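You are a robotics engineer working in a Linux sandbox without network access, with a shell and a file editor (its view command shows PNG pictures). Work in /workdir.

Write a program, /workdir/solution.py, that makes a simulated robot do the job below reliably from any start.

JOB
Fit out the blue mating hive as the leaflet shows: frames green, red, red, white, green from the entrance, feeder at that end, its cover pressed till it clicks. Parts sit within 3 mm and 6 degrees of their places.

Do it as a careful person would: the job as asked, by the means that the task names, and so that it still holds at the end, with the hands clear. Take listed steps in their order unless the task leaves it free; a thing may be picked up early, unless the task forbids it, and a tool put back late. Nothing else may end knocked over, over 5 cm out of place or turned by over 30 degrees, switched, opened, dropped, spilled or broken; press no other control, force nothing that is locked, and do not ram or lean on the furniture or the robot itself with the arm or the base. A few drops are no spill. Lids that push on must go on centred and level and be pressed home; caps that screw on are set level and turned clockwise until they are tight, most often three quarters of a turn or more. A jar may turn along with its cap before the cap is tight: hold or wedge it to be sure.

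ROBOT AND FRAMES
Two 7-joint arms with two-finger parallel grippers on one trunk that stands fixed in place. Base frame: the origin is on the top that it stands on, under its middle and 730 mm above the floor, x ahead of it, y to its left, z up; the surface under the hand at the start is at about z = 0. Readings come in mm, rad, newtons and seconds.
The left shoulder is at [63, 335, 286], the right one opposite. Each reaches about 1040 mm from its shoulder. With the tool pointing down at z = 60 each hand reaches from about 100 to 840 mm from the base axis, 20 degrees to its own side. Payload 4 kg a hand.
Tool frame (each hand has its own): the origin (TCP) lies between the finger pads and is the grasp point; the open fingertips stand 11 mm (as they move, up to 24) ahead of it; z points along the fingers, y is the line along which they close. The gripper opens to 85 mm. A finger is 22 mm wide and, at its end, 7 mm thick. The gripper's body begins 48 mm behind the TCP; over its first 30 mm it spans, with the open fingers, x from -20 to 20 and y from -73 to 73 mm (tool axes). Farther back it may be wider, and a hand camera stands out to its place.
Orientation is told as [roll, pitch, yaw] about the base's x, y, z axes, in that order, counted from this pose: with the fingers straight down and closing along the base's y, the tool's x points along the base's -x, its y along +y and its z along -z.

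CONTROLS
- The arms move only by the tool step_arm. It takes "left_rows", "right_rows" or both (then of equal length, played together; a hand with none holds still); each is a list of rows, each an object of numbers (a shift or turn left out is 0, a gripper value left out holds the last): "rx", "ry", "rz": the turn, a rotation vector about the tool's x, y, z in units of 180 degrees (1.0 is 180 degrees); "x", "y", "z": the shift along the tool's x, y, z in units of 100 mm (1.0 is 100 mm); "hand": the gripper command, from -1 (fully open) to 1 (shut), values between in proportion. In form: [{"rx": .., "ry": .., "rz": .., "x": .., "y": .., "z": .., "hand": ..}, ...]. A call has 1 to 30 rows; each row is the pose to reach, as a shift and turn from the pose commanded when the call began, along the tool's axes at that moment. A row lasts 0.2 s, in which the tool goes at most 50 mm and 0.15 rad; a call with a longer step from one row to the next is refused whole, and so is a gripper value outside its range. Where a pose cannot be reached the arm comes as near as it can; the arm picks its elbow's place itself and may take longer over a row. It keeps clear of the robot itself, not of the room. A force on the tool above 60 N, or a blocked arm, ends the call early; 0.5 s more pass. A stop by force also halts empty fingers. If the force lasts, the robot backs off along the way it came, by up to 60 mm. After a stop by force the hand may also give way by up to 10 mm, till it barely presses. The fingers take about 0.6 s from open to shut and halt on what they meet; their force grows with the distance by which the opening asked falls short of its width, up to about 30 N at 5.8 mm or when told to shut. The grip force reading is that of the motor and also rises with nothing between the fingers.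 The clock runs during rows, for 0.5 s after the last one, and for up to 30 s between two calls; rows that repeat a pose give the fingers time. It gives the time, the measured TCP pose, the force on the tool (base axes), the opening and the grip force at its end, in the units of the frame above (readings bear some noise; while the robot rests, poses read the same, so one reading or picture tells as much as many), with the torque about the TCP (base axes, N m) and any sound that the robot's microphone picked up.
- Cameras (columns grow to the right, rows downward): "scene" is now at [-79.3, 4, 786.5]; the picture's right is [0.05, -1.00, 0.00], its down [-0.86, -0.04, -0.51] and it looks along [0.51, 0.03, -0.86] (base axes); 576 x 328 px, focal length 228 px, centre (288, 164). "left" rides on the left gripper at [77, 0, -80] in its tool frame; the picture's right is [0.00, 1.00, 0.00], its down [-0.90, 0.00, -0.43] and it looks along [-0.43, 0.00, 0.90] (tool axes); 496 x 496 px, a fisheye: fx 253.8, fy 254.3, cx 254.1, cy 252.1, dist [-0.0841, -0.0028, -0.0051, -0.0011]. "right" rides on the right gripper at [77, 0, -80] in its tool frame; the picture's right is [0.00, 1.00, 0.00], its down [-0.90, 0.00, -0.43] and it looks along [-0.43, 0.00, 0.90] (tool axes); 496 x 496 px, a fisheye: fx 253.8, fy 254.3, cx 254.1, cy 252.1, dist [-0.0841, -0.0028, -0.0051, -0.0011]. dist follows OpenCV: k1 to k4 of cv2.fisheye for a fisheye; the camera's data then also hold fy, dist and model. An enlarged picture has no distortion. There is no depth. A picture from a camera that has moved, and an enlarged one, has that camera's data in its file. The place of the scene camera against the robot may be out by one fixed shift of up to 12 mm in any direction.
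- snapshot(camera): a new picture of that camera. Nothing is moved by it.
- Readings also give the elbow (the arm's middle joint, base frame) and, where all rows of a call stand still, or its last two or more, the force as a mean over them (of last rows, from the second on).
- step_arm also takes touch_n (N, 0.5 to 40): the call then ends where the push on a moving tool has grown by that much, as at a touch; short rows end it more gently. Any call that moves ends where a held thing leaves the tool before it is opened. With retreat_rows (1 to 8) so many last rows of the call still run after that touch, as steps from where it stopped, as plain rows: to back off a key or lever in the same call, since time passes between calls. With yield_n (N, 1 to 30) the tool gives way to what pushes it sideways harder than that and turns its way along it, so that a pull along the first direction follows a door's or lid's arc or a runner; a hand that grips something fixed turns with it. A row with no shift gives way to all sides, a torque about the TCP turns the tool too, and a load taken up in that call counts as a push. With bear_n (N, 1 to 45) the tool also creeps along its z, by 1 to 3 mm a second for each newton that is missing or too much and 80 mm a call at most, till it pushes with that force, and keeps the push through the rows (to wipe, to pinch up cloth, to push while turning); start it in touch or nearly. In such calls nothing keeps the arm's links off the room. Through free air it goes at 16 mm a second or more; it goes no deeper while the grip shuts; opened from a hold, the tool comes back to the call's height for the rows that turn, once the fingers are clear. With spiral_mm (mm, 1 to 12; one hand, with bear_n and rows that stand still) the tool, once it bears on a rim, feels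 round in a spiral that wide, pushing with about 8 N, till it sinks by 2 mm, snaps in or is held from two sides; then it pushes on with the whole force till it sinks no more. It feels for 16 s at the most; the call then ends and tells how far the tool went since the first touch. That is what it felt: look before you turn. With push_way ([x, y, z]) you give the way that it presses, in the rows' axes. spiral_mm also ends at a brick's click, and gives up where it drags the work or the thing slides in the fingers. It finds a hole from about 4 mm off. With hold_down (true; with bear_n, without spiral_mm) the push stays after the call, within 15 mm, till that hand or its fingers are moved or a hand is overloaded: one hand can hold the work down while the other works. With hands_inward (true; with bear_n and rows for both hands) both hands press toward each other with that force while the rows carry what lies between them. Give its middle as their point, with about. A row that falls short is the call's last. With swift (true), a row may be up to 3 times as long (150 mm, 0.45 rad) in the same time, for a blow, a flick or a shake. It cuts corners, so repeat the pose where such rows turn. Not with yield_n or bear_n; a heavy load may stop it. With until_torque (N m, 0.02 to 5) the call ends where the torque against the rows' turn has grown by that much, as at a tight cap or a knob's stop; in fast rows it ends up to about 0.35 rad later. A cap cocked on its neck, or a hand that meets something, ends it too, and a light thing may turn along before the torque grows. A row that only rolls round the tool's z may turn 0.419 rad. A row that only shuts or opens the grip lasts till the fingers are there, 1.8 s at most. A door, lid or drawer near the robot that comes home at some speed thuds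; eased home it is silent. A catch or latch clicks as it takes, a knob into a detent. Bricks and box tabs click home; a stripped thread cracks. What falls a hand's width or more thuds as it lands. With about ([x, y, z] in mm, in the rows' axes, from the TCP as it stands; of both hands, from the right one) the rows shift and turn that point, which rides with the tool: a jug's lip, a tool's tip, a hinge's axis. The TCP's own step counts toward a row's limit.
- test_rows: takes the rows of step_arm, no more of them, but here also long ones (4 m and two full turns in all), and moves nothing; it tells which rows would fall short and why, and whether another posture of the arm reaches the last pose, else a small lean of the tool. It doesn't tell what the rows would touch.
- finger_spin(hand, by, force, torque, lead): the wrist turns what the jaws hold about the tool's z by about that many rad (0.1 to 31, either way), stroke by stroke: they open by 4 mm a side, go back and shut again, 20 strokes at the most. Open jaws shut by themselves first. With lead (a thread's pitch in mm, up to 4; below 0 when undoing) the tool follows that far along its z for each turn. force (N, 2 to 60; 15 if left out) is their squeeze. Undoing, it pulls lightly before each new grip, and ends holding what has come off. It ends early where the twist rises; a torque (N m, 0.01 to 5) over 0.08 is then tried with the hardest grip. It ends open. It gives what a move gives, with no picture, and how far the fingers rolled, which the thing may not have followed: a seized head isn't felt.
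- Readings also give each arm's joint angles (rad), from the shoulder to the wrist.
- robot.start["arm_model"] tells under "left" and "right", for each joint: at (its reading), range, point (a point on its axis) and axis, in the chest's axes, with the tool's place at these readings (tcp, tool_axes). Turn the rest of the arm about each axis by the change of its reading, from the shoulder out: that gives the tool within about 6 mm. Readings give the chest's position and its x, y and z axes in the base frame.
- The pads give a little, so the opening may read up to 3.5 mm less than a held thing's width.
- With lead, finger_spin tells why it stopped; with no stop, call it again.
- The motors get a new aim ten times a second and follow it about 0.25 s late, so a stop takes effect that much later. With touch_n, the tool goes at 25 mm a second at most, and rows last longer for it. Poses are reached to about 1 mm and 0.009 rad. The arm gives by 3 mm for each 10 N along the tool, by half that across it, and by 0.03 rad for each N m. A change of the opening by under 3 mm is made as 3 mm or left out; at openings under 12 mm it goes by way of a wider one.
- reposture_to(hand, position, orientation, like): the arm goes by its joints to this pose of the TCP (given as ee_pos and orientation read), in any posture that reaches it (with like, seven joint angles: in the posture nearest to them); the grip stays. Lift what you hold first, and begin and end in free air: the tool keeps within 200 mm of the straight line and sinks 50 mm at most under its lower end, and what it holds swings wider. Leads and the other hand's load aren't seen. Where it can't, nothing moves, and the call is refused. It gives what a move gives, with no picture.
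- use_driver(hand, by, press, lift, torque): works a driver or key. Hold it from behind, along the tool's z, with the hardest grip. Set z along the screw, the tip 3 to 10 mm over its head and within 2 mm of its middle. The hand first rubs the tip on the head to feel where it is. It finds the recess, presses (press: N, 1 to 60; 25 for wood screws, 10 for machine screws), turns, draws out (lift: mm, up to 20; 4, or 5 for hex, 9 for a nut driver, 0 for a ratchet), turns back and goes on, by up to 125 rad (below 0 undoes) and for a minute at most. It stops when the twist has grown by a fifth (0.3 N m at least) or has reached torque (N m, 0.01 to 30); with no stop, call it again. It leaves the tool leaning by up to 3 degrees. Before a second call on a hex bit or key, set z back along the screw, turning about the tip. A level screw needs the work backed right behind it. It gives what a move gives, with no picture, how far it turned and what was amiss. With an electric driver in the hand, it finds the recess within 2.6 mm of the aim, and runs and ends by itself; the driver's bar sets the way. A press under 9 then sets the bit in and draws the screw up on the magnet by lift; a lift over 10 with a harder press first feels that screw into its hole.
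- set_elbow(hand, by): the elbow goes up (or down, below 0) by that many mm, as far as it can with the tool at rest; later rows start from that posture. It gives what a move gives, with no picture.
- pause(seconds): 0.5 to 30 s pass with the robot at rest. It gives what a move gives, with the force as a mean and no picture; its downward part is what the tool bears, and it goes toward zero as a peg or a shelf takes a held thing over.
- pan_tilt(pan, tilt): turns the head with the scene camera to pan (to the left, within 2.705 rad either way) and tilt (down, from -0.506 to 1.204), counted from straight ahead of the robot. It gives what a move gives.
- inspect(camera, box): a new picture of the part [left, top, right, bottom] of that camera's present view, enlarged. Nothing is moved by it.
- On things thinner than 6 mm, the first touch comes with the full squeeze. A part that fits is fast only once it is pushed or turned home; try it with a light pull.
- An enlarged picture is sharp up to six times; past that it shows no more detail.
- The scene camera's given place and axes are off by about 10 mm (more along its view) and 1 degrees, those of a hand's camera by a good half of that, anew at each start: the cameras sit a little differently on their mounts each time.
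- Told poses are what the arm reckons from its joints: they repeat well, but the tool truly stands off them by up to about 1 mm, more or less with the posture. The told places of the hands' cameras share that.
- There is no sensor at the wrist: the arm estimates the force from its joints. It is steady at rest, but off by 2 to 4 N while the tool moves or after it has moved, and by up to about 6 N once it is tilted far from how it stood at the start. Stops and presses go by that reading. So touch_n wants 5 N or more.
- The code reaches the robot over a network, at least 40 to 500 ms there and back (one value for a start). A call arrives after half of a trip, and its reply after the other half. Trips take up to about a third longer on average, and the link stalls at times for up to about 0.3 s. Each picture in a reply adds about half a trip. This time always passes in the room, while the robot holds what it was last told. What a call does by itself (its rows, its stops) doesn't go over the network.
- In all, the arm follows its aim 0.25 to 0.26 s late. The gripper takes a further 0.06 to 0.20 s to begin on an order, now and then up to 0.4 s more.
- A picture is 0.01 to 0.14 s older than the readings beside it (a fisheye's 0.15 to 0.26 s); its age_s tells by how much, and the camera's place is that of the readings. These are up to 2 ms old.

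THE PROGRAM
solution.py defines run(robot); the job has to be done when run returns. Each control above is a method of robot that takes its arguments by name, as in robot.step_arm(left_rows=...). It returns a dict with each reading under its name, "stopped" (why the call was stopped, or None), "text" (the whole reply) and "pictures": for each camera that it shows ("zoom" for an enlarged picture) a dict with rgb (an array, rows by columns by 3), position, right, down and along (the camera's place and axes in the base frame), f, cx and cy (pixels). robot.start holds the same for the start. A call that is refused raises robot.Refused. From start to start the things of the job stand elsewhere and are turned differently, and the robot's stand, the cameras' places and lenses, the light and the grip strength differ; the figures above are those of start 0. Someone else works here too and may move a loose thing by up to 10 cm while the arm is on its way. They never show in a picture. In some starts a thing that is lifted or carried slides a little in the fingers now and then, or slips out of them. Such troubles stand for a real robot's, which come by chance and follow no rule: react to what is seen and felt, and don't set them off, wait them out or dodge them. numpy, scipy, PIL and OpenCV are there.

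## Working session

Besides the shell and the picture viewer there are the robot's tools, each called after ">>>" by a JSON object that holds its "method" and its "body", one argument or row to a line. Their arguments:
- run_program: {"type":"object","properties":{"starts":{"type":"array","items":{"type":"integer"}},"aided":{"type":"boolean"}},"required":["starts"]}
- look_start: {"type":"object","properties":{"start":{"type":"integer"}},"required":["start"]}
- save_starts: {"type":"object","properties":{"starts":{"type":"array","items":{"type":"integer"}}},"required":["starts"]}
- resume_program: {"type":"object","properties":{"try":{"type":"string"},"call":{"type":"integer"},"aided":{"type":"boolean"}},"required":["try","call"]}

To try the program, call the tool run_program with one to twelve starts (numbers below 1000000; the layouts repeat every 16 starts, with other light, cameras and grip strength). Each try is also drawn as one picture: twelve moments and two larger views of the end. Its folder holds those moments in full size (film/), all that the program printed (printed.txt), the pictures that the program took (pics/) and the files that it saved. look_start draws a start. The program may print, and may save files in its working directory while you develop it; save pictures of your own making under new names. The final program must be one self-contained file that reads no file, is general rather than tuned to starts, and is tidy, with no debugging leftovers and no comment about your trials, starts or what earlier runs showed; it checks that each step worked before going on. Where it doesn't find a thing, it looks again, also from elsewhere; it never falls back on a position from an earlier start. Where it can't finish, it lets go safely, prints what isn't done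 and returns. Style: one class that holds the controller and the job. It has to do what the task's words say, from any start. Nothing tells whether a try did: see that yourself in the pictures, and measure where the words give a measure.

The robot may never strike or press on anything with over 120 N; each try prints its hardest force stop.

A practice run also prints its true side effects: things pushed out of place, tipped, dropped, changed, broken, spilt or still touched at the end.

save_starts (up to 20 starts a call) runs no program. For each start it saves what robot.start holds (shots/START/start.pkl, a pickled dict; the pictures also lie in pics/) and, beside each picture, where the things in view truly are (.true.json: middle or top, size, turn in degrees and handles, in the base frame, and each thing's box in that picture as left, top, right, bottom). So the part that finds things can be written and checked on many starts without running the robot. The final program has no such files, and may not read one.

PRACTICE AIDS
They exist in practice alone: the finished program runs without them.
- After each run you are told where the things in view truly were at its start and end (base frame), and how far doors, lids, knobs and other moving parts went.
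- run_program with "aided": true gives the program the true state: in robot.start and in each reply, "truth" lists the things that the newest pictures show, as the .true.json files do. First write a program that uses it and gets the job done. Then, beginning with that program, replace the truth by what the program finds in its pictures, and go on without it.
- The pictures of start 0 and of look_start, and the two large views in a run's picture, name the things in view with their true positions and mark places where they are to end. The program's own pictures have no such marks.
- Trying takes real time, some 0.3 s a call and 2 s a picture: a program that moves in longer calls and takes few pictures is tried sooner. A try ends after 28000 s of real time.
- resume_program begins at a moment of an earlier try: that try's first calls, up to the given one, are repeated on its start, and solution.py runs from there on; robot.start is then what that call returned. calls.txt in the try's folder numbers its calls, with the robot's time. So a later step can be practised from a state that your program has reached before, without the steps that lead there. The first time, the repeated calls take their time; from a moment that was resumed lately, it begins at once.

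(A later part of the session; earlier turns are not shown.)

```bash
cd /workdir; cat src/b_sight.py
```

```text
# Pictures

MOUNT_SLANT = 25.5
MOUNT = shift(77, 0, -80) @ turn(y=-MOUNT_SLANT) @ turn(z=90)
CELL, VOXEL = 1.5, 2.5


def camera_pose(shot):
    axes = np.stack([shot["right"], shot["down"], shot["along"]], 1)
    pose = shift(*shot["position"])
    pose[:3, :3] = Rotation.from_matrix(axes).as_matrix()
    return pose


def project(picture, camera, points):
    local = apply(inverse(camera), points)
    depth = np.maximum(local[..., 2:], 1.0)
    return local[..., :2] / depth * picture.f + picture.centre, depth[..., 0]


def sample(image, pixels, border=cv2.BORDER_REPLICATE):
    return cv2.remap(image, (pixels - 0.5).astype(np.float32), None, cv2.INTER_CUBIC, borderMode=border)


def likeness(rgb, colour):
    """How much each pixel looks like a colour, from 0 to 1, whatever its shade."""
    logs, wanted = np.log(rgb.astype(np.float32) + 8), np.log(np.float32(colour) + 8)
    hue, wanted_hue = logs[..., ::2] - logs[..., 1:2], wanted[::2] - wanted[1]
    result = np.exp(-(length(hue - wanted_hue) / (0.3 + 0.25 * length(wanted_hue))) ** 2)
    if min(colour) > 200:
        result *= np.minimum(np.exp(3 * (logs[..., 1] - np.percentile(logs[..., 1], 99))), 1)
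    return result.astype(np.float32)


def stencil(top, yaw):
    """Weights that compare a top face with a band around it."""
    band = np.clip(min(top.size) / 3, 5, 8)
    count = int((length(np.array(top.size)) / 2 + band) / CELL) + 1
    x, y = np.meshgrid(*[CELL * np.arange(-count, count + 1)] * 2)
    corner = abs(apply(turn(z=-yaw), np.dstack([x, y, 0 * x]))[..., :2]) - np.divide(top.size, 2) + top.corner
    distance = length(np.maximum(corner, 0)) + np.minimum(corner.max(-1), 0) - top.corner
    inside, around = (distance < 0) & (distance > -top.wall), (distance > 1) & (distance < band)
    return (inside / inside.sum() - around / around.sum()).astype(np.float32)


def spot(picture, top, floor, screens, count=4):
    """Where a top face stands out best in a picture, as (score, pose of its thing), best first."""
    camera = picture.pose @ picture.mount.pose
    offsets = np.arange(-picture.radius * 1.3, picture.radius * 1.3, CELL)
    x, y = np.meshgrid(offsets, offsets)
    grid = np.dstack([x + picture.point[0], y + picture.point[1], 0 * x + floor + top.centre[2]])
    plan = sample(likeness(picture.rgb, top.colour), project(picture, camera, grid)[0], cv2.BORDER_CONSTANT)
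    plan[hidden(screens, grid.reshape(-1, 3), place(camera)).reshape(plan.shape)] = 0
    yaws = [0] if top.corner else np.arange(0, 180, 5 if max(top.size) > 50 else 15)
    scores = np.array([cv2.filter2D(plan, -1, stencil(top, yaw), borderType=cv2.BORDER_CONSTANT)
                       for yaw in yaws])
    best, found = scores.max(0), []
    for _ in range(count):
        cell = np.unravel_index(best.argmax(), best.shape)
        yaw = yaws[scores[:, cell[0], cell[1]].argmax()]
        found.append((best[cell], shift(*grid[cell]) @ turn(z=yaw)))
        best[length(grid - grid[cell]) < 28] = -1
    return [(score, pose) for score, pose in found if score > 0.05]


def colour_field(pictures, colour, corner, size):
    """How much each voxel of a box stands out from those around it by a colour, in all the pictures."""
    grid = corner + VOXEL * np.moveaxis(np.indices(np.rint(np.divide(size, VOXEL)).astype(int)), 0, -1)
    looks = []
    for picture in pictures:
        pixels = project(picture, picture.pose @ picture.mount.pose, grid.reshape(len(grid), -1, 3))[0]
        looks.append(sample(likeness(picture.rgb, colour), pixels, cv2.BORDER_CONSTANT).reshape(grid.shape[:3]))
    agreed = sum(one * other for one, other in combinations(looks, 2))
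    return gaussian_filter(agreed, 0.8) - gaussian_filter(agreed, 4)


def probes_of(kind):
    """Points just inside those edges of a part that have the colour of its top."""
    edges = kind.shape.edges
    edges = edges[(edges[:, 14:] == edges[edges[:, 2].argmax(), 14:]).all(1)]
    edges = edges[np.random.default_rng(0).permutation(len(edges))[:60]]
    return edges[:, :3] + unit(edges[:, 6:9] + edges[:, 9:12]) * (edges[:, 12:13] - 1.5)


def resting_turns(kind):
    """An attitude for each large face of a part's hull, with that face underneath."""
    hull = ConvexHull(skin(kind.shape, 50))
    corners, normals = hull.points[hull.simplices], hull.equations[:, :3]
    areas = length(np.cross(corners[:, 1] - corners[:, 0], corners[:, 2] - corners[:, 0]))
    if kind.twins == ROUND:
        normals = np.outer(length(normals[:, :2]), X) + normals * Z
    faces, owners = np.unique(normals.round(1), axis=0, return_inverse=True)
    return [Rotation.align_vectors([-Z], [unit(face)])[0]
            for face in faces[np.bincount(owners.ravel(), areas) > 0.03 * areas.sum()]]


def attitudes(pictures, kind, point, solids, levels):
    """Unlike poses near a point in which a part best fills what has its colour: some turned any way,
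    and some for each way in which it can lie on a surface at one of these levels."""
    corner = np.array([point[0] - 180, point[1] - 180, -5])
    field = colour_field(pictures, kind.mark.colour, corner, (360, 360, 260))
    voxels = np.argwhere(field > 0.01)
    field[tuple(voxels[inside(solids, corner + VOXEL * voxels, 6)].T)] = 0
    odds = field[tuple(voxels.T)].astype(float) ** 4
    random, centre = np.random.default_rng(0), probes_of(kind).mean(0)
    probes, telling = probes_of(kind) - centre, slice(2 if kind.twins == ROUND else 1, 3)

    def scores(turns, places):
        points = probes @ turns.as_matrix().transpose(0, 2, 1) + places[:, None]
        return map_coordinates(field, ((points - corner) / VOXEL).T, order=1).mean(0)

    def search(turns, count, height=None):
        places = corner + VOXEL * random.choice(voxels, len(turns), p=odds / odds.sum())
        places -= turns.apply(random.choice(probes, len(turns)))
        freedom = np.ones((2, 1, 3))
        if height is not None:
            places[:, 2], freedom[:, 0] = height, (Z, X + Y)
        best, poses = scores(turns, places), []
        for stride in np.geomspace(10, 0.7, 60):
            nudges = stride * freedom * random.normal(size=(2, len(turns), 3)) * random.random((len(turns), 1))
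            new_turns = Rotation.from_rotvec(nudges[0] / length(probes).max()) * turns
            better = scores(new_turns, places + nudges[1])
            gains = (better > best)[:, None]
            best = np.maximum(best, better)
            keep = np.argsort(-best)[:max(int(0.93 * len(best)), 20 * count)]
            turns = Rotation.from_quat(np.where(gains, new_turns.as_quat(), turns.as_quat())[keep])
            places, best = (places + gains * nudges[1])[keep], best[keep]
        for rotation, at in zip(turns.as_matrix(), places):
            pose = shift(*at - rotation @ centre)
            pose[:3, :3] = rotation
            if len(poses) < count and all(length(apply(other, centre) - at) > 10
                                          or length((other - pose)[:3, telling].T).max() > 0.2 for other in poses):
                poses.append(pose)
        return poses

    if not odds.any():
        return []
    found = search(Rotation.from_quat(random.normal(size=(8000, 4))), 40)
    for lying, level in product(resting_turns(kind), levels):
        height = level - lying.apply(skin(kind.shape, 50) - centre)[:, 2].min()
        found += search(Rotation.from_rotvec(np.outer(random.uniform(0, 2 * np.pi, 1000), Z)) * lying, 3, height)
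    return found


def tint(pictures, thing, screens):
    """How much a body has its part's colour, from 0 to 1, where the pictures show it."""
    points, looks = apply(world(thing), probes_of(thing.part)), []
    for picture in pictures:
        camera = picture.pose @ picture.mount.pose
        shows = ~hidden(picture.grippers + screens, points, place(camera))
        pixels = project(picture, camera, points[None])[0]
        looks += list(sample(likeness(picture.rgb, thing.part.mark.colour), pixels, cv2.BORDER_CONSTANT)[0, shows])
    return np.percentile(looks + [0], 70)


def edge_offsets(picture, pixels, normals, colours, roam, reach):
    """How many pixels along its normal each point lies off the edge in the picture (nan for none).
    All points together may lie up to roam pixels off, and each one up to reach pixels more."""
    span = int(roam + reach + 4)
    steps = np.arange(-2 * span, 2 * span + 1) / 2
    line = pixels[:, None] + steps[:, None] * normals[:, None]
    tangents = (normals[:, ::-1] * (-1, 1))[:, None]
    profile = sum(sample(picture.tone, line + aside * tangents) for aside in (-1.5, 0, 1.5)) / 3
    slope = length(np.roll(profile, -1, 1) - np.roll(profile, 1, 1))
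    before, after = np.roll(slope, 1, 1), np.roll(slope, -1, 1)
    keyed = (2 * np.log(np.maximum(profile, 1)) * colours[:, None]).sum(2)
    contrast = np.roll(keyed, 4, 1) - np.roll(keyed, -4, 1)
    merit = np.minimum(slope, 1.2) * ((slope >= before) & (slope > after) & (slope > picture.grain))
    merit *= np.where(colours.any(1)[:, None], np.clip((contrast - 0.06) / 0.15, 0, 1), 1)
    merit[:, abs(steps) > span - 3] = 0
    expected = np.zeros((len(pixels), 1))
    if roam:
        shifts = np.dstack(np.meshgrid(*[np.linspace(-roam, roam, 41)] * 2)).reshape(-1, 2)
        shifts = shifts[length(shifts) <= roam]
        wide = cv2.blur(cv2.dilate(merit.astype(np.float32), np.ones((1, 5 + 2 * int(roam / 20)))), (7, 1))
        votes = np.take_along_axis(wide, np.rint(2 * (normals @ shifts.T + span)).astype(int), 1).sum(0)
        expected = normals @ shifts[[(votes * (1 - 0.1 * length(shifts) / roam)).argmax()]].T
    miss = abs(steps - expected) / reach
    score = merit * np.exp(-miss ** 2) * (miss <= 1)
    pick = np.arange(len(score)), score.argmax(1)
    curve = np.minimum(before - 2 * slope + after, -1e-6)[pick]
    return np.where(score[pick] > 0.02, steps[pick[1]] + (before - after)[pick] / curve / 4, np.nan)


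# Bodies: things with a pose, which may be told in the frame of a parent. A fit moves a body about
# its pivot, along and round the pivot's axes, by about its freedom in each.

TUMBLED, UPRIGHT = (20, 20, 20, 20, 20, 20), (30, 30, 5, 0.05, 0.05, 15)
STANDING, SEATED = (30, 30, 0.5, 0.03, 0.03, 10), (0.3, 0.3, 0.1, 0.05, 0.05, 0.2)
ARM_ERROR, MOUNT_ERROR = (0.4, 0.4, 0.4, 0.08, 0.08, 0.08), (6, 6, 6, 0.7, 0.7, 0.7)


def body(kind, pose, freedom, parent=None, sunk=-1):
    freedom = (*freedom[:5], 0.01 if kind.twins == ROUND else freedom[5])
    return Record(part=kind, pose=pose, freedom=freedom, parent=parent, pivot=shift(*kind.mark.centre),
                  sunk=sunk, support=0.0, evidence=0)


def world(thing):
    return thing.pose if thing.parent is None else thing.parent.pose @ thing.pose


def middle(thing):
    return apply(world(thing), thing.part.mark.centre)


def solids_of(things):
    return [(thing.part.shape, world(thing)) for thing in things]


def visible_edges(picture, camera, thing, solids):
    """A body's edge points that a picture shows: places, pixels, normals in the picture, depths,
    colours, and the normals of the planes through the camera and the edges."""
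    pose, eye = world(thing), place(camera)
    points, directions, normals, colours = outline(thing.part.shape, apply(inverse(pose), eye))
    shows = points[:, 2] > thing.sunk
    points, directions, normals = apply(pose, points), directions @ pose[:3, :3].T, normals @ pose[:3, :3].T
    pixels, depths = project(picture, camera, points)
    shows &= (pixels > 6).all(1) & (pixels < np.array(picture.rgb.shape[1::-1]) - 6).all(1)
    shows[shows] = ~hidden(solids, (points + 0.15 * normals)[shows], eye)
    planes = np.cross(directions, points - eye)
    planes *= np.where((planes * normals).sum(1) < 0, -1, 1)[:, None]
    across = planes @ camera[:3, :2]
    planes /= length(across)[:, None] + 1e-12
    return [values[shows] for values in (points, pixels, unit(across), depths, colours, planes)]


def lever(pivot, points, planes):
    """How far points move along the planes' normals for each mm and degree of a step at the pivot."""
    axes = pivot[:3, :3]
    return np.hstack([planes @ axes, np.radians(np.cross(points - place(pivot), planes) @ axes)])


def fit(pictures, groups, screens=(), roam=10.0, mounts=()):
    """Moves bodies till their edges lie on those in the pictures, and notes the share that do as
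    their support. Each group is first sought as a whole, up to roam mm off. Screens are solids that
    hide things. The camera mounts that are named are fitted too."""
    things = [thing for group in groups for thing in group]
    slacks = [Record(pose=np.eye(4), pivot=np.eye(4), freedom=ARM_ERROR) for _ in pictures]
    unknowns = things + slacks + list(mounts)
    slots = {id(unknown): slice(6 * i, 6 * i + 6) for i, unknown in enumerate(unknowns)}
    stiffness = np.concatenate([unknown.freedom for unknown in unknowns]).astype(float) ** -2
    moved = np.zeros(len(stiffness))
    for share, reach in ((1, 8), (0.4, 6), (0, 4), (0, 3), (0, 2), (0, 2)):
        equations, tally = [np.zeros((0, len(moved) + 2))], {id(thing): np.zeros(2) for thing in things}
        for picture, slack in zip(pictures, slacks):
            camera = picture.pose @ picture.mount.pose @ slack.pose
            solids = picture.grippers + solids_of(things) + list(screens)
            for group in groups:
                seen = [visible_edges(picture, camera, thing, solids) for thing in group]
                owners = np.repeat(np.arange(len(group)), [len(edges[0]) for edges in seen])
                if not len(owners):
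                    continue
                points, pixels, normals, depths, colours, planes = map(np.concatenate, zip(*seen))
                scale = picture.f / depths
                offsets = edge_offsets(picture, pixels, normals, colours,
                                       min(share * roam * np.median(scale), 90), reach)
                rows = np.zeros((len(points), len(moved)))
                for index, thing in enumerate(group):
                    own = owners == index
                    tally[id(thing)] += (abs(offsets[own]) < 0.9 + 0.2 * scale[own]).sum(), own.sum()
                    for mover in (thing, thing.parent):
                        if id(mover) in slots:
                            rows[own, slots[id(mover)]] = lever(world(mover) @ mover.pivot, points[own], planes[own])
                for mover in (slack, picture.mount):
                    if id(mover) in slots:
                        rows[:, slots[id(mover)]] = -lever(camera, points, planes)
                noise = np.hypot(0.3, 0.15 * scale) * np.sqrt(np.bincount(owners)[owners] / 12 + 1)
                equations.append(np.c_[rows * scale[:, None], offsets, noise][np.isfinite(offsets)])
        equations = np.vstack(equations)
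        rows, offsets, noise = equations[:, :-2], equations[:, -2], equations[:, -1]
        weights = noise ** -2
        for softness in np.geomspace(4 * reach, 0.25 * reach, 10):
            step = np.linalg.solve(rows.T @ (rows * weights[:, None]) + np.diag(stiffness),
                                   rows.T @ (weights * offsets) - stiffness * moved)
            weights = noise ** -2 / (1 + ((offsets - rows @ step) / softness) ** 2)
        moved += step
        for unknown in unknowns:
            unknown.pose = unknown.pose @ unknown.pivot @ twist(step[slots[id(unknown)]]) @ inverse(unknown.pivot)
    for thing in things:
        hits, shown = tally[id(thing)]
        thing.support, thing.evidence = hits / max(shown, 20), 2 * hits - shown
```

```bash
cd /workdir; sed -n 1,420p src/c_robot.py
```

```text
# The robot

HANDS = ("left", "right")
DOWN = turn(y=180)
OPEN = 85.0
PINCH_DEPTH = 6.0
HOVER = 42.0
FREE_HEIGHT = 310.0
EYE_HEIGHT = 420.0
BRISK, STEADY, GENTLE, CREEP = 200.0, 110.0, 25.0, 12.0
TOUCH = 7.0
SAG = 12.0
STEEPEST = 50.0
SURE, FOUND, TRACKED = 0.75, 0.68, 0.5
ATTEMPTS = 5


def step_row(step):
    return dict(zip(("x", "y", "z", "rx", "ry", "rz"), map(float, np.r_[step[:3] / 100, step[3:] / 180])))


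def view_pose(point, heading, slant, distance):
    """The tool's pose at which its camera looks at a point, slanted from straight down."""
    facing = shift(*point) @ turn(z=heading) @ turn(y=-slant) @ DOWN @ turn(z=90)
    return facing @ shift(z=-distance) @ inverse(MOUNT)


def misfit(kind, pose, goal):
    """How far, seen from above, any edge of a part lies from where it should."""
    points = kind.shape.edges[:, :3]
    return length((apply(pose, points) - apply(goal, points))[:, :2]).max()


def nearest_twin(kind, goal, pose):
    """Of the poses that look the same as the goal, the one nearest to the given pose."""
    yaw = between(goal, pose)[5]
    if kind.twins != ROUND:
        yaw = min(kind.twins, key=lambda twin: length(between(goal @ turn(z=twin), pose)[3:]))
    return goal @ turn(z=yaw)


def slant(tool):
    """How far the fingers point from straight down."""
    return np.degrees(np.arccos(np.clip(-tool[2, 2], -1, 1)))


def holds_for(kind, grip):
    """All the tool's poses in a part's frame that make a pinch, each with how awkward it is."""
    depth = shift(z=PINCH_DEPTH - finger_lead(grip.width))
    for lean, twin, flip in product(grip.leans, kind.twins, (0, 180)):
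        hold = turn(z=twin) @ grip.at @ turn(y=lean) @ turn(z=flip) @ DOWN @ depth
        yield abs(lean) * (grip is kind.pinches[0]), hold


def meetings(first, second, side):
    """Poses of a part in front of the robot at which the first hold comes from that side (1 is the
    left) and the second from the other, both from as high as they can."""
    one, other = -first[:3, 2], -second[:3, 2]
    across = unit(one - other) * side
    upward = unit(one + other + 0.01 * np.cross(across, first[:3, 1]))
    facing = np.eye(4)
    facing[:3, :3] = np.cross(across, upward), across, upward
    for pitch, yaw, ahead in product((0, -25, 25), (0, 20, -20), (430, 520)):
        yield shift(ahead, 0, FREE_HEIGHT + 30) @ turn(z=yaw) @ turn(y=pitch) @ facing @ shift(*-place(second))


class HiveFitter:
    """Controls the two arms and does the job with them."""

    def __init__(self, robot):
        self.robot = robot
        self.state = dict(robot.start)
        self.aims = {hand: self.tool(hand) for hand in HANDS}
        self.mounts = {camera: Record(pose=np.eye(4) if camera == "scene" else MOUNT, pivot=np.eye(4),
                                      freedom=MOUNT_ERROR) for camera in HANDS + ("scene",)}
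        self.overviews = []
        self.hive = None
        self.fitted, self.stock, self.holders, self.missed = [], [], [], []
        self.last_held = None

    # Readings and motion

    def call(self, control, **arguments):
        holding = [hand for hand in HANDS if self.opening(hand) > 5 and self.state[hand + "_grasp_force"] > 5]
        reply = getattr(self.robot, control)(**arguments)
        self.state.update(reply)
        for hand in holding:
            self.last_held = self.tool(hand)
        return reply

    @staticmethod
    def other(hand):
        return HANDS[hand == "left"]

    def opening(self, hand):
        return self.state[hand + "_grip_width"]

    def tool(self, hand):
        pose = shift(*self.state[hand + "_ee_pos"])
        pose[:3, :3] = Rotation.from_euler("xyz", self.state[hand + "_orientation"]).as_matrix()
        return pose @ DOWN

    def holds(self, hand, grip):
        return abs(self.opening(hand) - grip.width) < 4.5 and self.state[hand + "_grasp_force"] > 5

    def move(self, hand, *goals, speed=STEADY, **options):
        """Goes through the goals on straight lines. Tells if it got to the last one."""
        poses = [self.aims[hand]]
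        for goal in goals:
            start, way = poses[-1], between(poses[-1], goal)
            count = int(max(length(way[:3]) / (0.2 * speed), length(way[3:]) / 7)) + 1
            poses += [start @ twist(way * (row + 1) / count) for row in range(count)]
        for first in range(1, len(poses), 30):
            start, batch = self.aims[hand], poses[first:first + 30]
            rows = [step_row(between(start, pose)) for pose in batch]
            stopped = self.call("step_arm", **{hand + "_rows": rows}, **options)["stopped"]
            miss = between(self.tool(hand), batch[-1])
            if stopped or length(miss[:3]) > (8 if "touch_n" in options else 3) or length(miss[3:]) > 3:
                self.aims[hand] = self.tool(hand)
                return False
            self.aims[hand] = batch[-1] @ twist(miss * (0 if "touch_n" in options else -0.3))
        return True

    def feel(self, hand, goal, speed=GENTLE):
        """Goes straight to a pose, or till it touches something. Tells how far it stays from it."""
        left = length(place(goal) - place(self.aims[hand]))
        for _ in range(3):
            self.move(hand, goal, speed=speed, touch_n=TOUCH)
            before, left = left, length(place(goal) - place(self.tool(hand)))
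            if left < 12 or before - left < 2:
                break
        return left

    def lower(self, hand, depth, speed=GENTLE):
        return self.feel(hand, shift(z=-depth) @ self.aims[hand], speed)

    def rise(self, hand, height, speed=STEADY):
        return self.move(hand, shift(z=height) @ self.aims[hand], speed=speed)

    def grip(self, hand, opening):
        if abs(self.opening(hand) - opening) > 1:
            if self.call("step_arm", **{hand + "_rows": [{"hand": 1 - 2 * opening / OPEN}]})["stopped"]:
                self.aims[hand] = self.tool(hand)

    def press(self, hand, force, seconds=0.2, **options):
        """Bears straight down on what lies under the hand. Tells if something clicked."""
        way = [float(value) for value in -self.aims[hand][2, :3]]
        reply = self.call("step_arm", **{hand + "_rows": [{}] * round(seconds / 0.2)}, bear_n=force,
                          push_way=way, **options)
        self.aims[hand] = self.tool(hand)
        heard = " ".join(line for line in reply["text"].splitlines() if line.startswith("heard"))
        return "snap" in heard or "click" in heard

    def travel(self, hand, goal):
        """Takes a hand through free air to a pose, in the arm's natural posture. Tells if it is there."""
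        way = between(self.aims[hand], goal)
        if length(way[:3]) < 20 and length(way[3:]) < 5:
            return True
        joints = self.joints_for(hand, goal)
        if self.aims[hand][2, 3] < FREE_HEIGHT - 45:
            self.move(hand, self.stage(hand, self.aims[hand]), speed=BRISK)
        try:
            reply = self.call("reposture_to", hand=hand, position=place(goal).tolist(),
                              orientation=Rotation.from_matrix((goal @ DOWN)[:3, :3]).as_euler("xyz").tolist(),
                              **({} if joints is None else {"like": joints.tolist()}))
        except self.robot.Refused:
            return False
        self.aims[hand] = self.tool(hand) if reply["stopped"] else goal
        return not reply["stopped"]

    def park(self, hand):
        outward = np.sign(self.shoulder(hand)[1])
        self.travel(hand, shift(*self.shoulder(hand) + (330, 60 * outward, 120)) @ turn(z=180) @ DOWN)

    # Kinematics

    def shoulder(self, hand):
        return np.add(self.state["arm_model"][hand]["point"][1], self.state["chest position"])

    def forward(self, hand, joints):
        """The tool's pose at these joint angles, with a point on each joint's axis and the axes."""
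        model = self.state["arm_model"][hand]
        points, axes = np.array(model["point"]), unit(np.array(model["axis"]))
        pose, tool = shift(*self.state["chest position"]), shift(*model["tcp"])
        tool[:3, :3] = np.transpose(model["tool_axes"])
        for joint, rotation in enumerate(Rotation.from_rotvec(axes * (joints - model["at"])[:, None]).as_matrix()):
            link = shift(*points[joint] - rotation @ points[joint])
            link[:3, :3] = rotation
            points[joint], axes[joint] = apply(pose, points[joint]), pose[:3, :3] @ axes[joint]
            pose = pose @ link
        return pose @ tool, points, axes

    def joints_for(self, hand, goal, start=None):
        """Joint angles with the elbow up that reach a pose with room to spare, or None.
        With start, they are those that the arm comes to from there."""
        joints = start
        if start is None:
            model = self.state["arm_model"][hand]
            azimuth = np.radians(bearing(apply(goal, -310 * Z) - self.shoulder(hand)))
            joints = np.array([azimuth * np.sign(model["axis"][0][2]), 0.5, 0, 1.3, 0, 1.3, 0])
        for _ in range(25):
            tool, points, axes = self.forward(hand, joints)
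            spin = Rotation.from_matrix(goal[:3, :3] @ tool[:3, :3].T).as_rotvec()
            error = np.r_[(place(goal) - place(tool)) / 300, spin]
            if length(error) < 0.003:
                break
            slopes = np.hstack([np.cross(axes, place(tool) - points) / 300, axes]).T * (1, 1, 0, 1, 1, 1, 1)
            step = slopes.T @ np.linalg.solve(slopes @ slopes.T + 1e-3 * np.eye(6), error)
            joints = joints + step / max(1, abs(step).max() / 0.5)
        else:
            return None
        if start is None:
            joints = (joints + np.pi) % (2 * np.pi) - np.pi
        low, high = np.transpose(self.state["arm_model"][hand]["range"])
        return joints if (joints > low + 0.2).all() and (joints < high - 0.15).all() else None

    def hand_for(self, point):
        """The hand of the nearer arm, unless that would have to fold up too tightly."""
        reaches = {hand: length((point - self.shoulder(hand))[:2]) for hand in HANDS}
        return min(HANDS, key=lambda hand: (reaches[hand] < 280, reaches[hand]))

    def first_reachable(self, hand, goals):
        return next((goal for goal in goals if self.joints_for(hand, goal) is not None), None)

    def follow(self, hand, poses, joints=None):
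        """The joint angles after the arm has gone through the poses in one sweep, or None."""
        for pose in poses:
            joints = self.joints_for(hand, pose, joints)
            if joints is None:
                break
        return joints

    def stage(self, hand, tool):
        """A pose in free air over one of the tool, nearer to the shoulder if it is out of reach."""
        high = shift(z=max(FREE_HEIGHT - tool[2, 3], 0)) @ tool
        inward = unit((self.shoulder(hand) - place(tool)) * (1, 1, 0))
        nearer = self.first_reachable(hand, (shift(*pull * inward) @ high for pull in (0, 40, 80, 120)))
        return high if nearer is None else nearer

    # Seeing

    def picture(self, camera, point, radius):
        """An enlarged picture of what lies within a radius of a point."""
        lens, mount = self.robot.start["pictures"][camera], self.mounts[camera]
        eye = camera_pose(lens) if camera == "scene" else self.tool(camera) @ mount.pose
        local = apply(inverse(eye), point)
        size, centre = np.array(lens["rgb"].shape[1::-1]), np.array([lens["cx"], lens["cy"]])
        if camera == "scene":
            aim = centre + lens["f"] * local[:2] / max(local[2], 1)
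            half = lens["f"] * radius / length(local) * np.sqrt(size / size[::-1])
            low, high = np.zeros(2), size
        else:
            aim = centre + lens["f"] * unit(local[:2]) * np.arctan2(length(local[:2]), local[2])
            half = lens["f"] * np.clip(np.arctan2(radius, length(local)), 0.17, 0.6)
            low, high = centre - 0.66 * lens["f"], centre + 0.66 * lens["f"]
        aim = np.clip(aim, low + half, high - half)
        box = np.r_[aim - half, aim + half].astype(int).tolist()
        shot = self.robot.inspect(camera=camera, box=box)["pictures"]["zoom"]
        pose = camera_pose(shot)
        if camera != "scene":
            pose = pose @ inverse(MOUNT)
            pose[:3, 3] = self.state[camera + "_ee_pos"]
        tone = cv2.GaussianBlur(np.sqrt(shot["rgb"].astype(np.float32) + 10), (0, 0), 0.6)
        return Record(rgb=shot["rgb"], tone=tone, grain=max(0.15, 3 * np.median(length(np.diff(tone, axis=0)))),
                      f=shot["f"], centre=np.array([shot["cx"], shot["cy"]]), pose=pose, mount=mount,
                      point=point, radius=radius,
                      grippers=[(gripper_shape(self.opening(hand), 1.5), self.tool(hand)) for hand in HANDS])

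    def survey(self):
        """Takes new pictures of the whole workplace from the head, with the arms out of the way."""
        for hand in HANDS:
            self.park(hand)
        self.overviews = [self.picture("scene", np.array([x, y, 50.0]), 245)
                          for x in (280, 690) for y in (-330, 0, 330)]

    def views(self, hand, point, radius, wishes, height=EYE_HEIGHT):
        """Pictures of a point with a hand's camera, each from as near as the arm gets to a wished
        direction: so far round from the shoulder's side, and so far from straight above."""
        def direction(aside, slant):
            return (turn(z=aside) @ turn(y=slant))[:3, 2]

        facing = bearing(self.shoulder(hand) - point)
        options, pictures = list(product(range(-150, 181, 30), (10, 22, 34, 46))), []
        self.park(self.other(hand))
        self.grip(hand, OPEN)
        for wish in wishes:
            for option in sorted(options, key=lambda option: length(direction(*option) - direction(*wish))):
                aside, slant = option
                view = view_pose(point, facing + aside, slant, (height - point[2]) / np.cos(np.radians(slant)))
                if self.joints_for(hand, view) is not None and self.travel(hand, view):
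                    pictures.append(self.picture(hand, point, radius))
                    options = [other for other in options if length(direction(*other) - direction(*option)) > 0.25]
                    break
        return pictures

    def floor(self):
        return BOARD_THICKNESS if self.hive is None else self.hive.pose[2, 3]

    def assembly(self):
        return [] if self.hive is None else [self.hive] + self.fitted

    def scenery(self):
        """All that is known to stand about, but for the part being worked on, as shapes with poses."""
        return solids_of(self.assembly() + self.stock) + self.holders

    def matches(self, picture, kind, levels=(), freedom=UPRIGHT):
        """The places in a picture that look most like a thing standing upright, as bodies, best first."""
        screens, found = [] if self.hive is None else [(HIVE_BULK, self.hive.pose)], []
        for level in (self.floor() + kind.rest, *levels):
            for score, pose in spot(picture, kind.mark, level, screens):
                for flip in (0, 180) if kind.twins == (0,) else (0,):
                    facing = self.hive.pose[:, 0] if kind.twins == ROUND else pose[:, 0]
                    guess = shift(*place(pose)) @ turn(z=bearing(facing) + flip)
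                    thing = body(kind, guess @ shift(*np.negative(kind.mark.centre)), freedom, sunk=kind.sunk)
                    for roam in (8, 3):
                        fit([picture], [[thing]], solids_of(self.assembly()), roam=roam)
                    thing.merit = score * (thing.evidence + 60)
                    found.append(thing)
        return sorted(filter(self.is_new, found), key=lambda thing: -thing.merit)

    def is_new(self, thing):
        return not any(other.part is thing.part and length(middle(other) - middle(thing)) < 15
                       for other in self.fitted + self.stock)

    def hints(self, kind, expected):
        """Places at which to look for a thing, the likeliest first."""
        if expected is not None:
            yield expected
        for again in (False, True):
            if again:
                self.survey()
            matches = [thing for picture in self.overviews for thing in self.matches(picture, kind)]
            points = []
            for thing in sorted(matches, key=lambda thing: -thing.merit):
                if all(length(middle(thing) - other) > 80 for other in points):
                    points.append(middle(thing))
            yield from points[:4]
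        for x, y in ((450, 0), (450, -270), (450, 270), (220, 200), (220, -200), (700, -270), (700, 0), (700, 270)):
            yield np.array([x, y, self.floor() + kind.mark.centre[2]])

    def sightings(self, kind, expected=None, fallen=False):
        """Looks at one place after another. Yields the pictures and what may be the thing."""
        tried = []
        for point in self.hints(kind, expected):
            if any(length((point - other)[:2]) < 80 for other in tried):
                continue
            tried.append(point)
            hand = self.hand_for(point)
            if fallen:
                pictures = self.views(hand, np.r_[point[:2], 70], 190, ((0, 22), (120, 22), (-120, 22)))
            else:
                pictures = self.views(hand, point, kind.focus / 2 + 110, ((0, 10),))
            if not pictures:
                continue
            hinted = point[2] - kind.mark.centre[2]
            levels = [hinted] if abs(hinted - self.floor() - kind.rest) > 15 else []
            things = self.matches(pictures[0], kind, (0, 24) if kind is HIVE else levels)
            if fallen and len(pictures) > 1:
                things += [body(kind, pose, TUMBLED) for pose in [thing.pose for thing in things]
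                           + attitudes(pictures, kind, point, self.scenery(), (0, self.floor()))]
                for thing, roam in product(things, (8, 3)):
                    fit(pictures, [[thing]], self.scenery(), roam=roam)
                things = sorted(filter(self.is_new, things), key=lambda thing: -thing.evidence)
            things = [thing for thing in things if thing.support > TRACKED]
            if things:
                yield pictures, things

    def find(self, kind, expected, fallen):
        """Finds a part, and makes sure of it from another side. Returns it with the pictures."""
        for fallen in (False, True)[fallen:]:
            for pictures, things in self.sightings(kind, expected, fallen):
                point = middle(things[0])
                wishes = ((60, 34), (180, 34), (-60, 34)) if fallen else ((90, 22),)
                pictures += self.views(self.hand_for(point), point, kind.focus, wishes)
                things = [thing for thing in things if length(middle(thing) - point) < 50][:20]
                for thing in things:
                    fit(pictures, [[thing]], self.scenery(), roam=5)
                thing = max(things, key=lambda thing: thing.evidence)
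                if thing.support > FOUND:
                    return thing, pictures
        raise RuntimeError(f"the {kind.name} was not found")

    def align(self, pictures, pose, freedom):
        """Fits the hive, and the mount of the one camera that took the pictures, from several guesses."""
        mount = pictures[0].mount

        def trial(hive_pose, mount_pose, roam):
            hive, mount.pose = body(HIVE, hive_pose, freedom), mount_pose
            for share in (1, 0.4, 0.15):
                fit(pictures, [[hive]], roam=share * roam, mounts=[mount])
            return hive.evidence, hive, mount.pose

        guesses = [(pose, mount.pose @ shift(z=depth), roam) for depth in range(-24, 25, 8) for roam in (12, 36)]
        for _ in range(2):
            _, hive, mount.pose = max((trial(*guess) for guess in guesses), key=lambda result: result[0])
            guesses = [(hive.pose @ turn(z=flip), mount.pose, 6) for flip in (0, 180)]
        return hive

    def calibrate(self):
        """Finds the hive and, from several views of it, how the hands' cameras sit on their mounts."""
        mounts = [self.mounts[hand] for hand in HANDS]
        for _, (hive, *_) in self.sightings(HIVE):
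            hive.pose[2, 3] = BOARD_THICKNESS
            first, pictures, supports = self.hand_for(middle(hive)), [], []
            for hand in (first, self.other(first)):
                point = apply(hive.pose, 110 * Z)
                own = (self.views(hand, point, HIVE.focus, ((-120, 22), (0, 34), (120, 22)), EYE_HEIGHT - 20)
                       + self.views(hand, point, HIVE.focus, ((60, 10), (-60, 10)), EYE_HEIGHT + 70))
                if own:
                    hive = self.align(own, hive.pose, (30, 30, 15, 0.02, 0.02, 10))
                    pictures += own
                    supports.append(hive.support)
            for roam in (4, 0):
                fit(pictures, [[hive]], roam=roam, mounts=mounts)
            if min(supports + [hive.support]) > SURE:
                self.hive = body(HIVE, hive.pose, STANDING)
                return
            for mount in mounts:
                mount.pose = MOUNT
```

```bash
cd /workdir; sed -n 420,800p src/c_robot.py
```

```text
                mount.pose = MOUNT
        raise RuntimeError("the hive was not found")

    def take_stock(self):
        """Calibrates the head's camera on the hive, and notes the parts that it sees clearly."""
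        for hand in HANDS:
            self.park(hand)
        picture = self.picture("scene", apply(self.hive.pose, 70 * Z), 220)
        if self.align([picture], self.hive.pose, SEATED).support < SURE:
            picture.mount.pose = np.eye(4)
            return
        for kind, _, _ in STEPS:
            matches = [thing for picture in self.overviews for thing in self.matches(picture, kind, (), STANDING)]
            thing = max(matches, key=lambda thing: thing.merit, default=None)
            if thing is not None and thing.support > SURE:
                self.stock.append(thing)
                self.holders.append((kind.holder, thing.pose))

    def refind_hive(self, pictures):
        """Looks for the hive afresh in pictures that don't show it where it was."""
        best = body(HIVE, self.hive.pose, STANDING)
        for x, y, yaw in product(range(-100, 101, 50), range(-100, 101, 50), (0, 12, -12)):
            guess = body(HIVE, self.hive.pose @ shift(x, y) @ turn(z=yaw), STANDING)
            fit(pictures, [[guess]], roam=36)
            best = max(best, guess, key=lambda thing: thing.support)
        if best.support > TRACKED:
            self.hive.pose = best.pose

    def watch(self, hand, thing, focus):
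        """Measures a part that is held or set down against the hive, with both hands' cameras."""
        point = (middle(thing) + focus) / 2
        radius = thing.part.focus + length(point - focus) / 2
        pictures = [self.picture(camera, point, radius) for camera in (hand, self.other(hand))]
        hive, expected = self.hive.pose, thing.pose
        fit(pictures, [self.assembly(), [thing]], roam=6)
        if self.hive.support < TRACKED:
            self.hive.pose = hive
            self.refind_hive(pictures)
            thing.pose = expected
            fit(pictures, [self.assembly(), [thing]], roam=6)
        best = thing.support, thing.pose
        for lean in (0, 7, -7, 15, -15, 25, -25):
            if best[0] < SURE:
                thing.pose = expected @ thing.pivot @ turn(y=lean) @ inverse(thing.pivot)
                fit(pictures, [[thing]], solids_of(self.assembly()), roam=18)
                if thing.support > best[0] + 0.1:
                    best = thing.support, thing.pose
        thing.pose = best[1]
        fit(pictures, [self.assembly(), [thing]], roam=0)
        return thing.support > TRACKED and self.hive.support > TRACKED

    # Planning. A hold is the tool's pose in the frame of a part.

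    def summit(self):
        """The height at which a part's foot passes over the hive and all that is on it."""
        return 25 + max(apply(world(thing), thing.part.shape.edges[:, :3])[:, 2].max() for thing in self.assembly())

    def grasps(self, hand, thing, grip):
        """The holds by which a hand can come at a part as it lies, with the arm's joints. The easy
        ones come first, the tight ones later, and those that have missed before last."""
        points = skin(hand_shape(grip.width + 2 * grip.room))
        obstacles = self.scenery() + solids_of([thing])
        floor = min(self.floor(), apply(thing.pose, thing.part.shape.edges[:, :3])[:, 2].min()) - 1.5
        options = []
        for cost, hold in holds_for(thing.part, grip):
            tool = thing.pose @ hold
            if slant(tool) > STEEPEST:
                continue
            swept = np.vstack([apply(tool @ shift(z=-back), points) for back in (0, HOVER)])
            if swept[:, 2].min() > floor and not inside(obstacles, swept, -1.5).any():
                cost += slant(tool) + 60 * inside(obstacles, swept, 1.5).any()
                cost += 100 * sum(length(between(tool, missed)) < 12 for missed in self.missed)
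                options.append((round(cost), hold))
        for _, hold in sorted(options, key=lambda option: option[0]):
            hover = thing.pose @ hold @ shift(z=-HOVER)
            joints = self.follow(hand, (self.stage(hand, hover), hover, thing.pose @ hold))
            if joints is not None:
                yield hold, joints

    def seatings(self, kind, hold, goal, pose):
        """The twins of a goal, nearest to a pose first, at which the hand has room."""
        points = apply(hold, skin(hand_shape(kind.pinches[0].width)))
        for seated in sorted((goal @ turn(z=twin) for twin in kind.twins),
                             key=lambda seated: length(between(pose, seated)[3:])):
            if not inside(solids_of(self.assembly()), apply(shift(z=kind.short) @ seated, points)).any():
                yield seated

    def low_way(self, thing, hold, seated, back):
        """The lowest level way for a part over what lies between it and its seat: its two ends.
        It rises to the first end with so many mm toward the seat."""
        kind = thing.part
        points = np.vstack([skin(kind.shape, 8), apply(hold, skin(hand_shape(kind.pinches[0].width), 15))])
        obstacles = self.scenery() + [(HIVE_BULK, self.hive.pose)]
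        toward = unit((place(seated) - place(thing.pose)) * (1, 1, 0))
        for height in np.arange(seated[2, 3] + kind.near + 12, FREE_HEIGHT, 10):
            up = shift(*back * toward + Z * max(height - thing.pose[2, 3], 30)) @ thing.pose
            over = shift(z=height - seated[2, 3]) @ seated @ shift(y=kind.standoff)
            if not any(inside(obstacles, apply(shift(z=-SAG) @ blend(up, over, share), points), 4).any()
                       for share in np.linspace(1, 0, 25)):
                break
        return up, over

    def plan_carry(self, hand, thing, goal):
        """A way for one hand to take a part to its goal, or None."""
        grip = thing.part.pinches[0]
        for hold, joints in self.grasps(hand, thing, grip):
            for seated in self.seatings(thing.part, hold, goal, thing.pose):
                if self.joints_for(hand, seated @ hold) is None:
                    continue
                for back in (0, 45, 90):
                    up, over = self.low_way(thing, hold, seated, back)
                    way = [up, blend(up, over, 1 / 3), blend(up, over, 2 / 3), over, seated]
                    if self.follow(hand, [pose @ hold for pose in way], joints) is not None:
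                        return Record(hand=hand, grip=grip, hold=hold, up=up, over=over, relay=None)
        return None

    def plan_relay(self, hand, thing, goal):
        """A way for one hand to pick a fallen part up and hold it out, and for the other to take
        it over by its usual pinch and bring it to its goal, or None."""
        kind, other = thing.part, self.other(hand)
        usual, takeovers = kind.pinches[0], []
        for _, hold in sorted(holds_for(kind, usual), key=lambda option: option[0]):
            for seated in self.seatings(kind, hold, goal, goal):
                over = shift(z=self.summit() - seated[2, 3]) @ seated @ shift(y=kind.standoff)
                if self.follow(other, (self.stage(other, over @ hold), over @ hold, seated @ hold)) is not None:
                    takeovers.append((hold, over))
                    break
        taking = hand_shape(usual.width + 2 * usual.room)
        up = shift(z=HOVER + kind.sunk + 20) @ thing.pose
        for grip in kind.pinches[1:]:
            giving = skin(hand_shape(grip.width + grip.room), 3)
            for (first, _), (second, over) in product(self.grasps(hand, thing, grip), takeovers):
                if inside([(taking, second)], apply(first, giving), 1).any():
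                    continue
                for meeting in meetings(first, second, np.sign(self.shoulder(hand)[1])):
                    if (self.follow(hand, (meeting @ first, meeting @ first @ shift(z=-100))) is not None and
                            self.follow(other, (meeting @ second @ shift(z=-150), meeting @ second)) is not None):
                        relay = Record(hand=other, grip=usual, hold=second, meeting=meeting)
                        return Record(hand=hand, grip=grip, hold=first, up=up, over=over, relay=relay)
        return None

    def plan(self, thing, goal):
        nearer = self.hand_for(middle(thing))
        for planner, hand in product((self.plan_carry, self.plan_relay), (nearer, self.other(nearer))):
            plan = planner(hand, thing, goal)
            if plan is not None:
                return plan
        raise RuntimeError(f"the {thing.part.name} lies where no hand can take it")

    # The job

    def post(self, hand):
        """Sends an idle hand to where it watches the hive from its own side."""
        side = np.sign((self.shoulder(hand) - self.shoulder(self.other(hand))) @ self.hive.pose[:3, 0])
        for angle in (125, 110, 90, 70, 50):
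            view = view_pose(apply(self.hive.pose, (0, 20, 130)), bearing(self.hive.pose[:, 1]) + side * angle, 52, 370)
            if self.joints_for(hand, view) is not None and self.travel(hand, view):
                break
        self.grip(hand, OPEN)

    def take(self, thing, plan, pictures, screens):
        """Comes at a part along the fingers, looks again from near, and grips it. Tells if it has it."""
        hand, grip, hold, kind, seen = plan.hand, plan.grip, plan.hold, thing.part, thing.pose
        self.grip(hand, grip.width + 2 * grip.room)
        if self.feel(hand, thing.pose @ hold @ shift(z=-HOVER)) > 4.5:
            self.missed.append(thing.pose @ hold)
            return False
        close = self.picture(hand, middle(thing), 0.7 * kind.focus)
        fit([close], [[thing]], screens, roam=5)
        if thing.support < TRACKED or length(middle(thing) - apply(seen, kind.mark.centre)) > 6:
            thing.pose = seen
            return False
        fit(pictures + [close], [[thing]], screens, roam=3)
        self.move(hand, thing.pose @ hold @ shift(z=-24))
        if self.feel(hand, thing.pose @ hold) < 4.5:
            self.grip(hand, 0)
        if self.holds(hand, grip):
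            thing.grip = inverse(self.tool(hand)) @ thing.pose
            return True
        self.missed.append(thing.pose @ hold)
        self.grip(hand, grip.width + 2 * grip.room)
        self.move(hand, thing.pose @ hold @ shift(z=-HOVER))
        return False

    def hand_over(self, thing, plan):
        """Passes a part from the hand that picked it up to the other. Tells if that has it."""
        giver, relay = plan.hand, plan.relay
        self.park(relay.hand)
        self.travel(giver, relay.meeting @ plan.hold)
        for _ in range(3):
            if not self.holds(giver, plan.grip):
                break
            thing.pose, thing.freedom, thing.sunk = self.tool(giver) @ thing.grip, TUMBLED, -1
            self.travel(relay.hand, thing.pose @ relay.hold @ shift(z=-150))
            pictures = [self.picture(hand, middle(thing), thing.part.focus) for hand in HANDS]
            for roam in (12, 4):
                fit(pictures, [[thing]], roam=roam)
            if thing.support > TRACKED and self.take(thing, relay, pictures, ()):
                self.grip(giver, plan.grip.width + plan.grip.room)
                self.move(giver, self.aims[giver] @ shift(z=-100), speed=STEADY / 2)
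                self.park(giver)
                self.travel(relay.hand, self.stage(relay.hand, plan.over @ relay.hold))
                return True
            self.move(relay.hand, thing.pose @ relay.hold @ shift(z=-150))
        self.park(relay.hand)
        return False

    def measure_grip(self, hand, thing, goal):
        """Looks how a part sits in the hand, and where the hive is. Tells if both were seen."""
        kind, tool = thing.part, self.tool(hand)
        thing.pose, thing.sunk = tool @ thing.grip, -1
        thing.pivot = inverse(thing.grip) @ shift(z=finger_lead(kind.pinches[0].width) - PINCH_DEPTH)
        thing.freedom = (6, 0.7, 6, min(kind.sway, 0.5), kind.sway, 0.5)
        seen = self.holds(hand, kind.pinches[0]) and self.watch(hand, thing, apply(goal, kind.mark.centre))
        if seen:
            thing.grip = inverse(tool) @ thing.pose
        return seen

    def aim_for(self, hand, thing, goal):
        """The tool's pose that brings a held part to a goal."""
        return nearest_twin(thing.part, goal, self.tool(hand) @ thing.grip) @ inverse(thing.grip)

    def line_up(self, hand, thing, taker, offset, play):
        """Brings a held part to a pose in its taker's frame, by sight. Tells if it is there."""
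        for _ in range(4):
            if not self.measure_grip(hand, thing, world(taker) @ offset):
                return False
            aim = self.aim_for(hand, thing, world(taker) @ offset)
            correction = misfit(thing.part, self.aims[hand] @ thing.grip, aim @ thing.grip)
            self.rise(hand, max(place(aim @ thing.grip)[2] - place(thing.pose)[2] - 3, 0))
            self.move(hand, aim, speed=2 * GENTLE)
            if correction < play:
                return True
        return False

    def insert(self, hand, thing, taker, seat, over):
        """Lowers a held part from a pose over its seat into it. Tells if it is there and may be let go."""
        kind = thing.part
        clear = shift(0, kind.standoff, over[2, 3] - (world(taker) @ seat)[2, 3]) @ seat
        near = shift(z=kind.near) @ seat

        def height(above=seat):
            return (inverse(world(taker) @ above) @ self.tool(hand) @ thing.grip)[2, 3]

        def aim(offset):
            return self.aim_for(hand, thing, world(taker) @ offset)

        def home():
            return -5 < height() < kind.short and self.holds(hand, kind.pinches[0])

        lined_up = False
        self.move(hand, over @ inverse(thing.grip))
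        for _ in range(ATTEMPTS):
            if not self.holds(hand, kind.pinches[0]):
                return False
            if lined_up:
                self.rise(hand, -height(near), 2 * GENTLE)
            else:
                self.rise(hand, max(-height(clear), 0))
                self.move(hand, aim(clear))
                self.post(self.other(hand))
                if not self.line_up(hand, thing, taker, clear, 4.0):
                    continue
                if self.lower(hand, height(near) - kind.standoff) > 3:
                    continue
                self.move(hand, aim(shift(z=kind.standoff) @ near), aim(near), speed=2 * GENTLE)
            lined_up = self.line_up(hand, thing, taker, near, 1.0)
            if not lined_up:
                continue
            self.lower(hand, height() + 5, CREEP)
            if not home() and self.measure_grip(hand, thing, world(taker) @ seat) and height() >= kind.short:
                self.press(hand, 10, spiral_mm=3)
                self.measure_grip(hand, thing, world(taker) @ seat)
            if home():
                return True
        return False

    def close_cover(self, hand):
        """Presses the cover that the hand holds on the feeder till it clicks."""
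        clicked = any(self.press(hand, force, 3.0) for force in (30, 45, 45))
        self.press(hand, 4, 2.0)
        return clicked

    def let_go(self, hand, grip):
        self.move(hand, self.tool(hand))
        self.grip(hand, grip.width + grip.room)
        self.rise(hand, 25, STEADY / 2)
        self.rise(hand, 45)

    def put_back(self, hand, thing, grip, origin):
        """Sets a held part down again where it came from."""
        depth = HOVER + thing.part.sunk + 10
        above = shift(z=depth) @ origin @ inverse(thing.grip)
        self.travel(hand, self.stage(hand, above))
        if self.feel(hand, above) < 4.5:
            self.lower(hand, depth + 3)
        self.let_go(hand, grip)

    def confirm(self, hand, thing, taker, seat):
        """Looks whether a part that was let go sits in its seat, and if so counts it to the hive."""
        kind = thing.part
        goal = inverse(self.hive.pose) @ nearest_twin(kind, world(taker) @ seat, thing.pose)
        sway = min(kind.sway, 1.0)
        rider = body(kind, goal, (4, 4, 6, sway, sway, 4), self.hive)
        self.grip(hand, OPEN)
        if not self.watch(hand, rider, middle(rider)):
            return False
        goal = nearest_twin(kind, inverse(self.hive.pose) @ world(taker) @ seat, rider.pose)
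        half = shift(z=kind.mark.centre[2] / 2)
        error = between(goal @ half, rider.pose @ half)
        if length(error[:3]) > 2.8 or length(error[3:]) > 5:
            return False
        error = between(goal @ rider.pivot, rider.pose @ rider.pivot)
        rider.pose, rider.freedom = goal @ shift(*error[:2]) @ turn(z=error[5]), SEATED
        self.fitted.append(rider)
        return True

    def bring(self, thing, plan, taker, seat):
        """Brings a part that was just gripped into its seat. Tells if it sits there. If it doesn't,
        the part has been put back or has fallen, and its pose tells about where."""
        kind, origin, holder = thing.part, thing.pose, plan
        try:
            self.rise(plan.hand, min(HOVER, plan.up[2, 3] - origin[2, 3]), STEADY / 2)
            self.move(plan.hand, plan.up @ inverse(thing.grip))
            if plan.relay is not None and self.hand_over(thing, plan):
                holder = plan.relay
            hand, grip = holder.hand, holder.grip
            if grip is kind.pinches[0] and self.insert(hand, thing, taker, seat, plan.over):
                clicked = kind is not COVER or self.close_cover(hand)
                thing.pose = self.tool(hand) @ thing.grip
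                self.let_go(hand, grip)
                return clicked and self.confirm(hand, thing, taker, seat)
            thing.pose = self.last_held @ thing.grip
            return False
        finally:
            if self.holds(holder.hand, holder.grip):
                thing.pose = origin if holder is plan else shift(*place(origin)) @ levelled(plan.over)
                self.put_back(holder.hand, thing, holder.grip, thing.pose)

    def fit_part(self, kind, taker, seat):
        """Does one step of the leaflet."""
        stored = next((thing for thing in self.stock if thing.part is kind), None)
        self.stock = [thing for thing in self.stock if thing is not stored]
        expected, fallen = stored and middle(stored), False
        for _ in range(ATTEMPTS):
            thing, pictures = self.find(kind, expected, fallen)
            if not fallen and thing.sunk > 0:
                self.holders.append((kind.holder, thing.pose))
            plan = self.plan(thing, world(taker) @ seat)
            self.park(self.other(plan.hand))
            if not self.travel(plan.hand, self.stage(plan.hand, thing.pose @ plan.hold @ shift(z=-HOVER))):
                self.missed.append(thing.pose @ plan.hold)
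            elif self.take(thing, plan, pictures, self.scenery()):
                if self.bring(thing, plan, taker, seat):
                    return
                fallen = True
            expected = middle(thing)
        raise RuntimeError(f"the {kind.name} would not go into its place")

    def work(self):
        try:
            for hand in HANDS:
                self.rise(hand, max(EYE_HEIGHT - self.aims[hand][2, 3], 0), BRISK)
            self.survey()
            self.calibrate()
            self.take_stock()
            for kind, taker, seat in STEPS:
                self.fit_part(kind, next(thing for thing in self.assembly() if thing.part is taker), seat)
            print("The hive is fitted out.")
        except (RuntimeError, self.robot.Refused) as trouble:
            missing = ", ".join(kind.name for kind, _, _ in STEPS[len(self.fitted):])
            print(f"Stopped, as {trouble}. Not fitted: {missing}.")
        for hand in HANDS:
            self.park(hand)


def run(robot):
    HiveFitter(robot).work()
```

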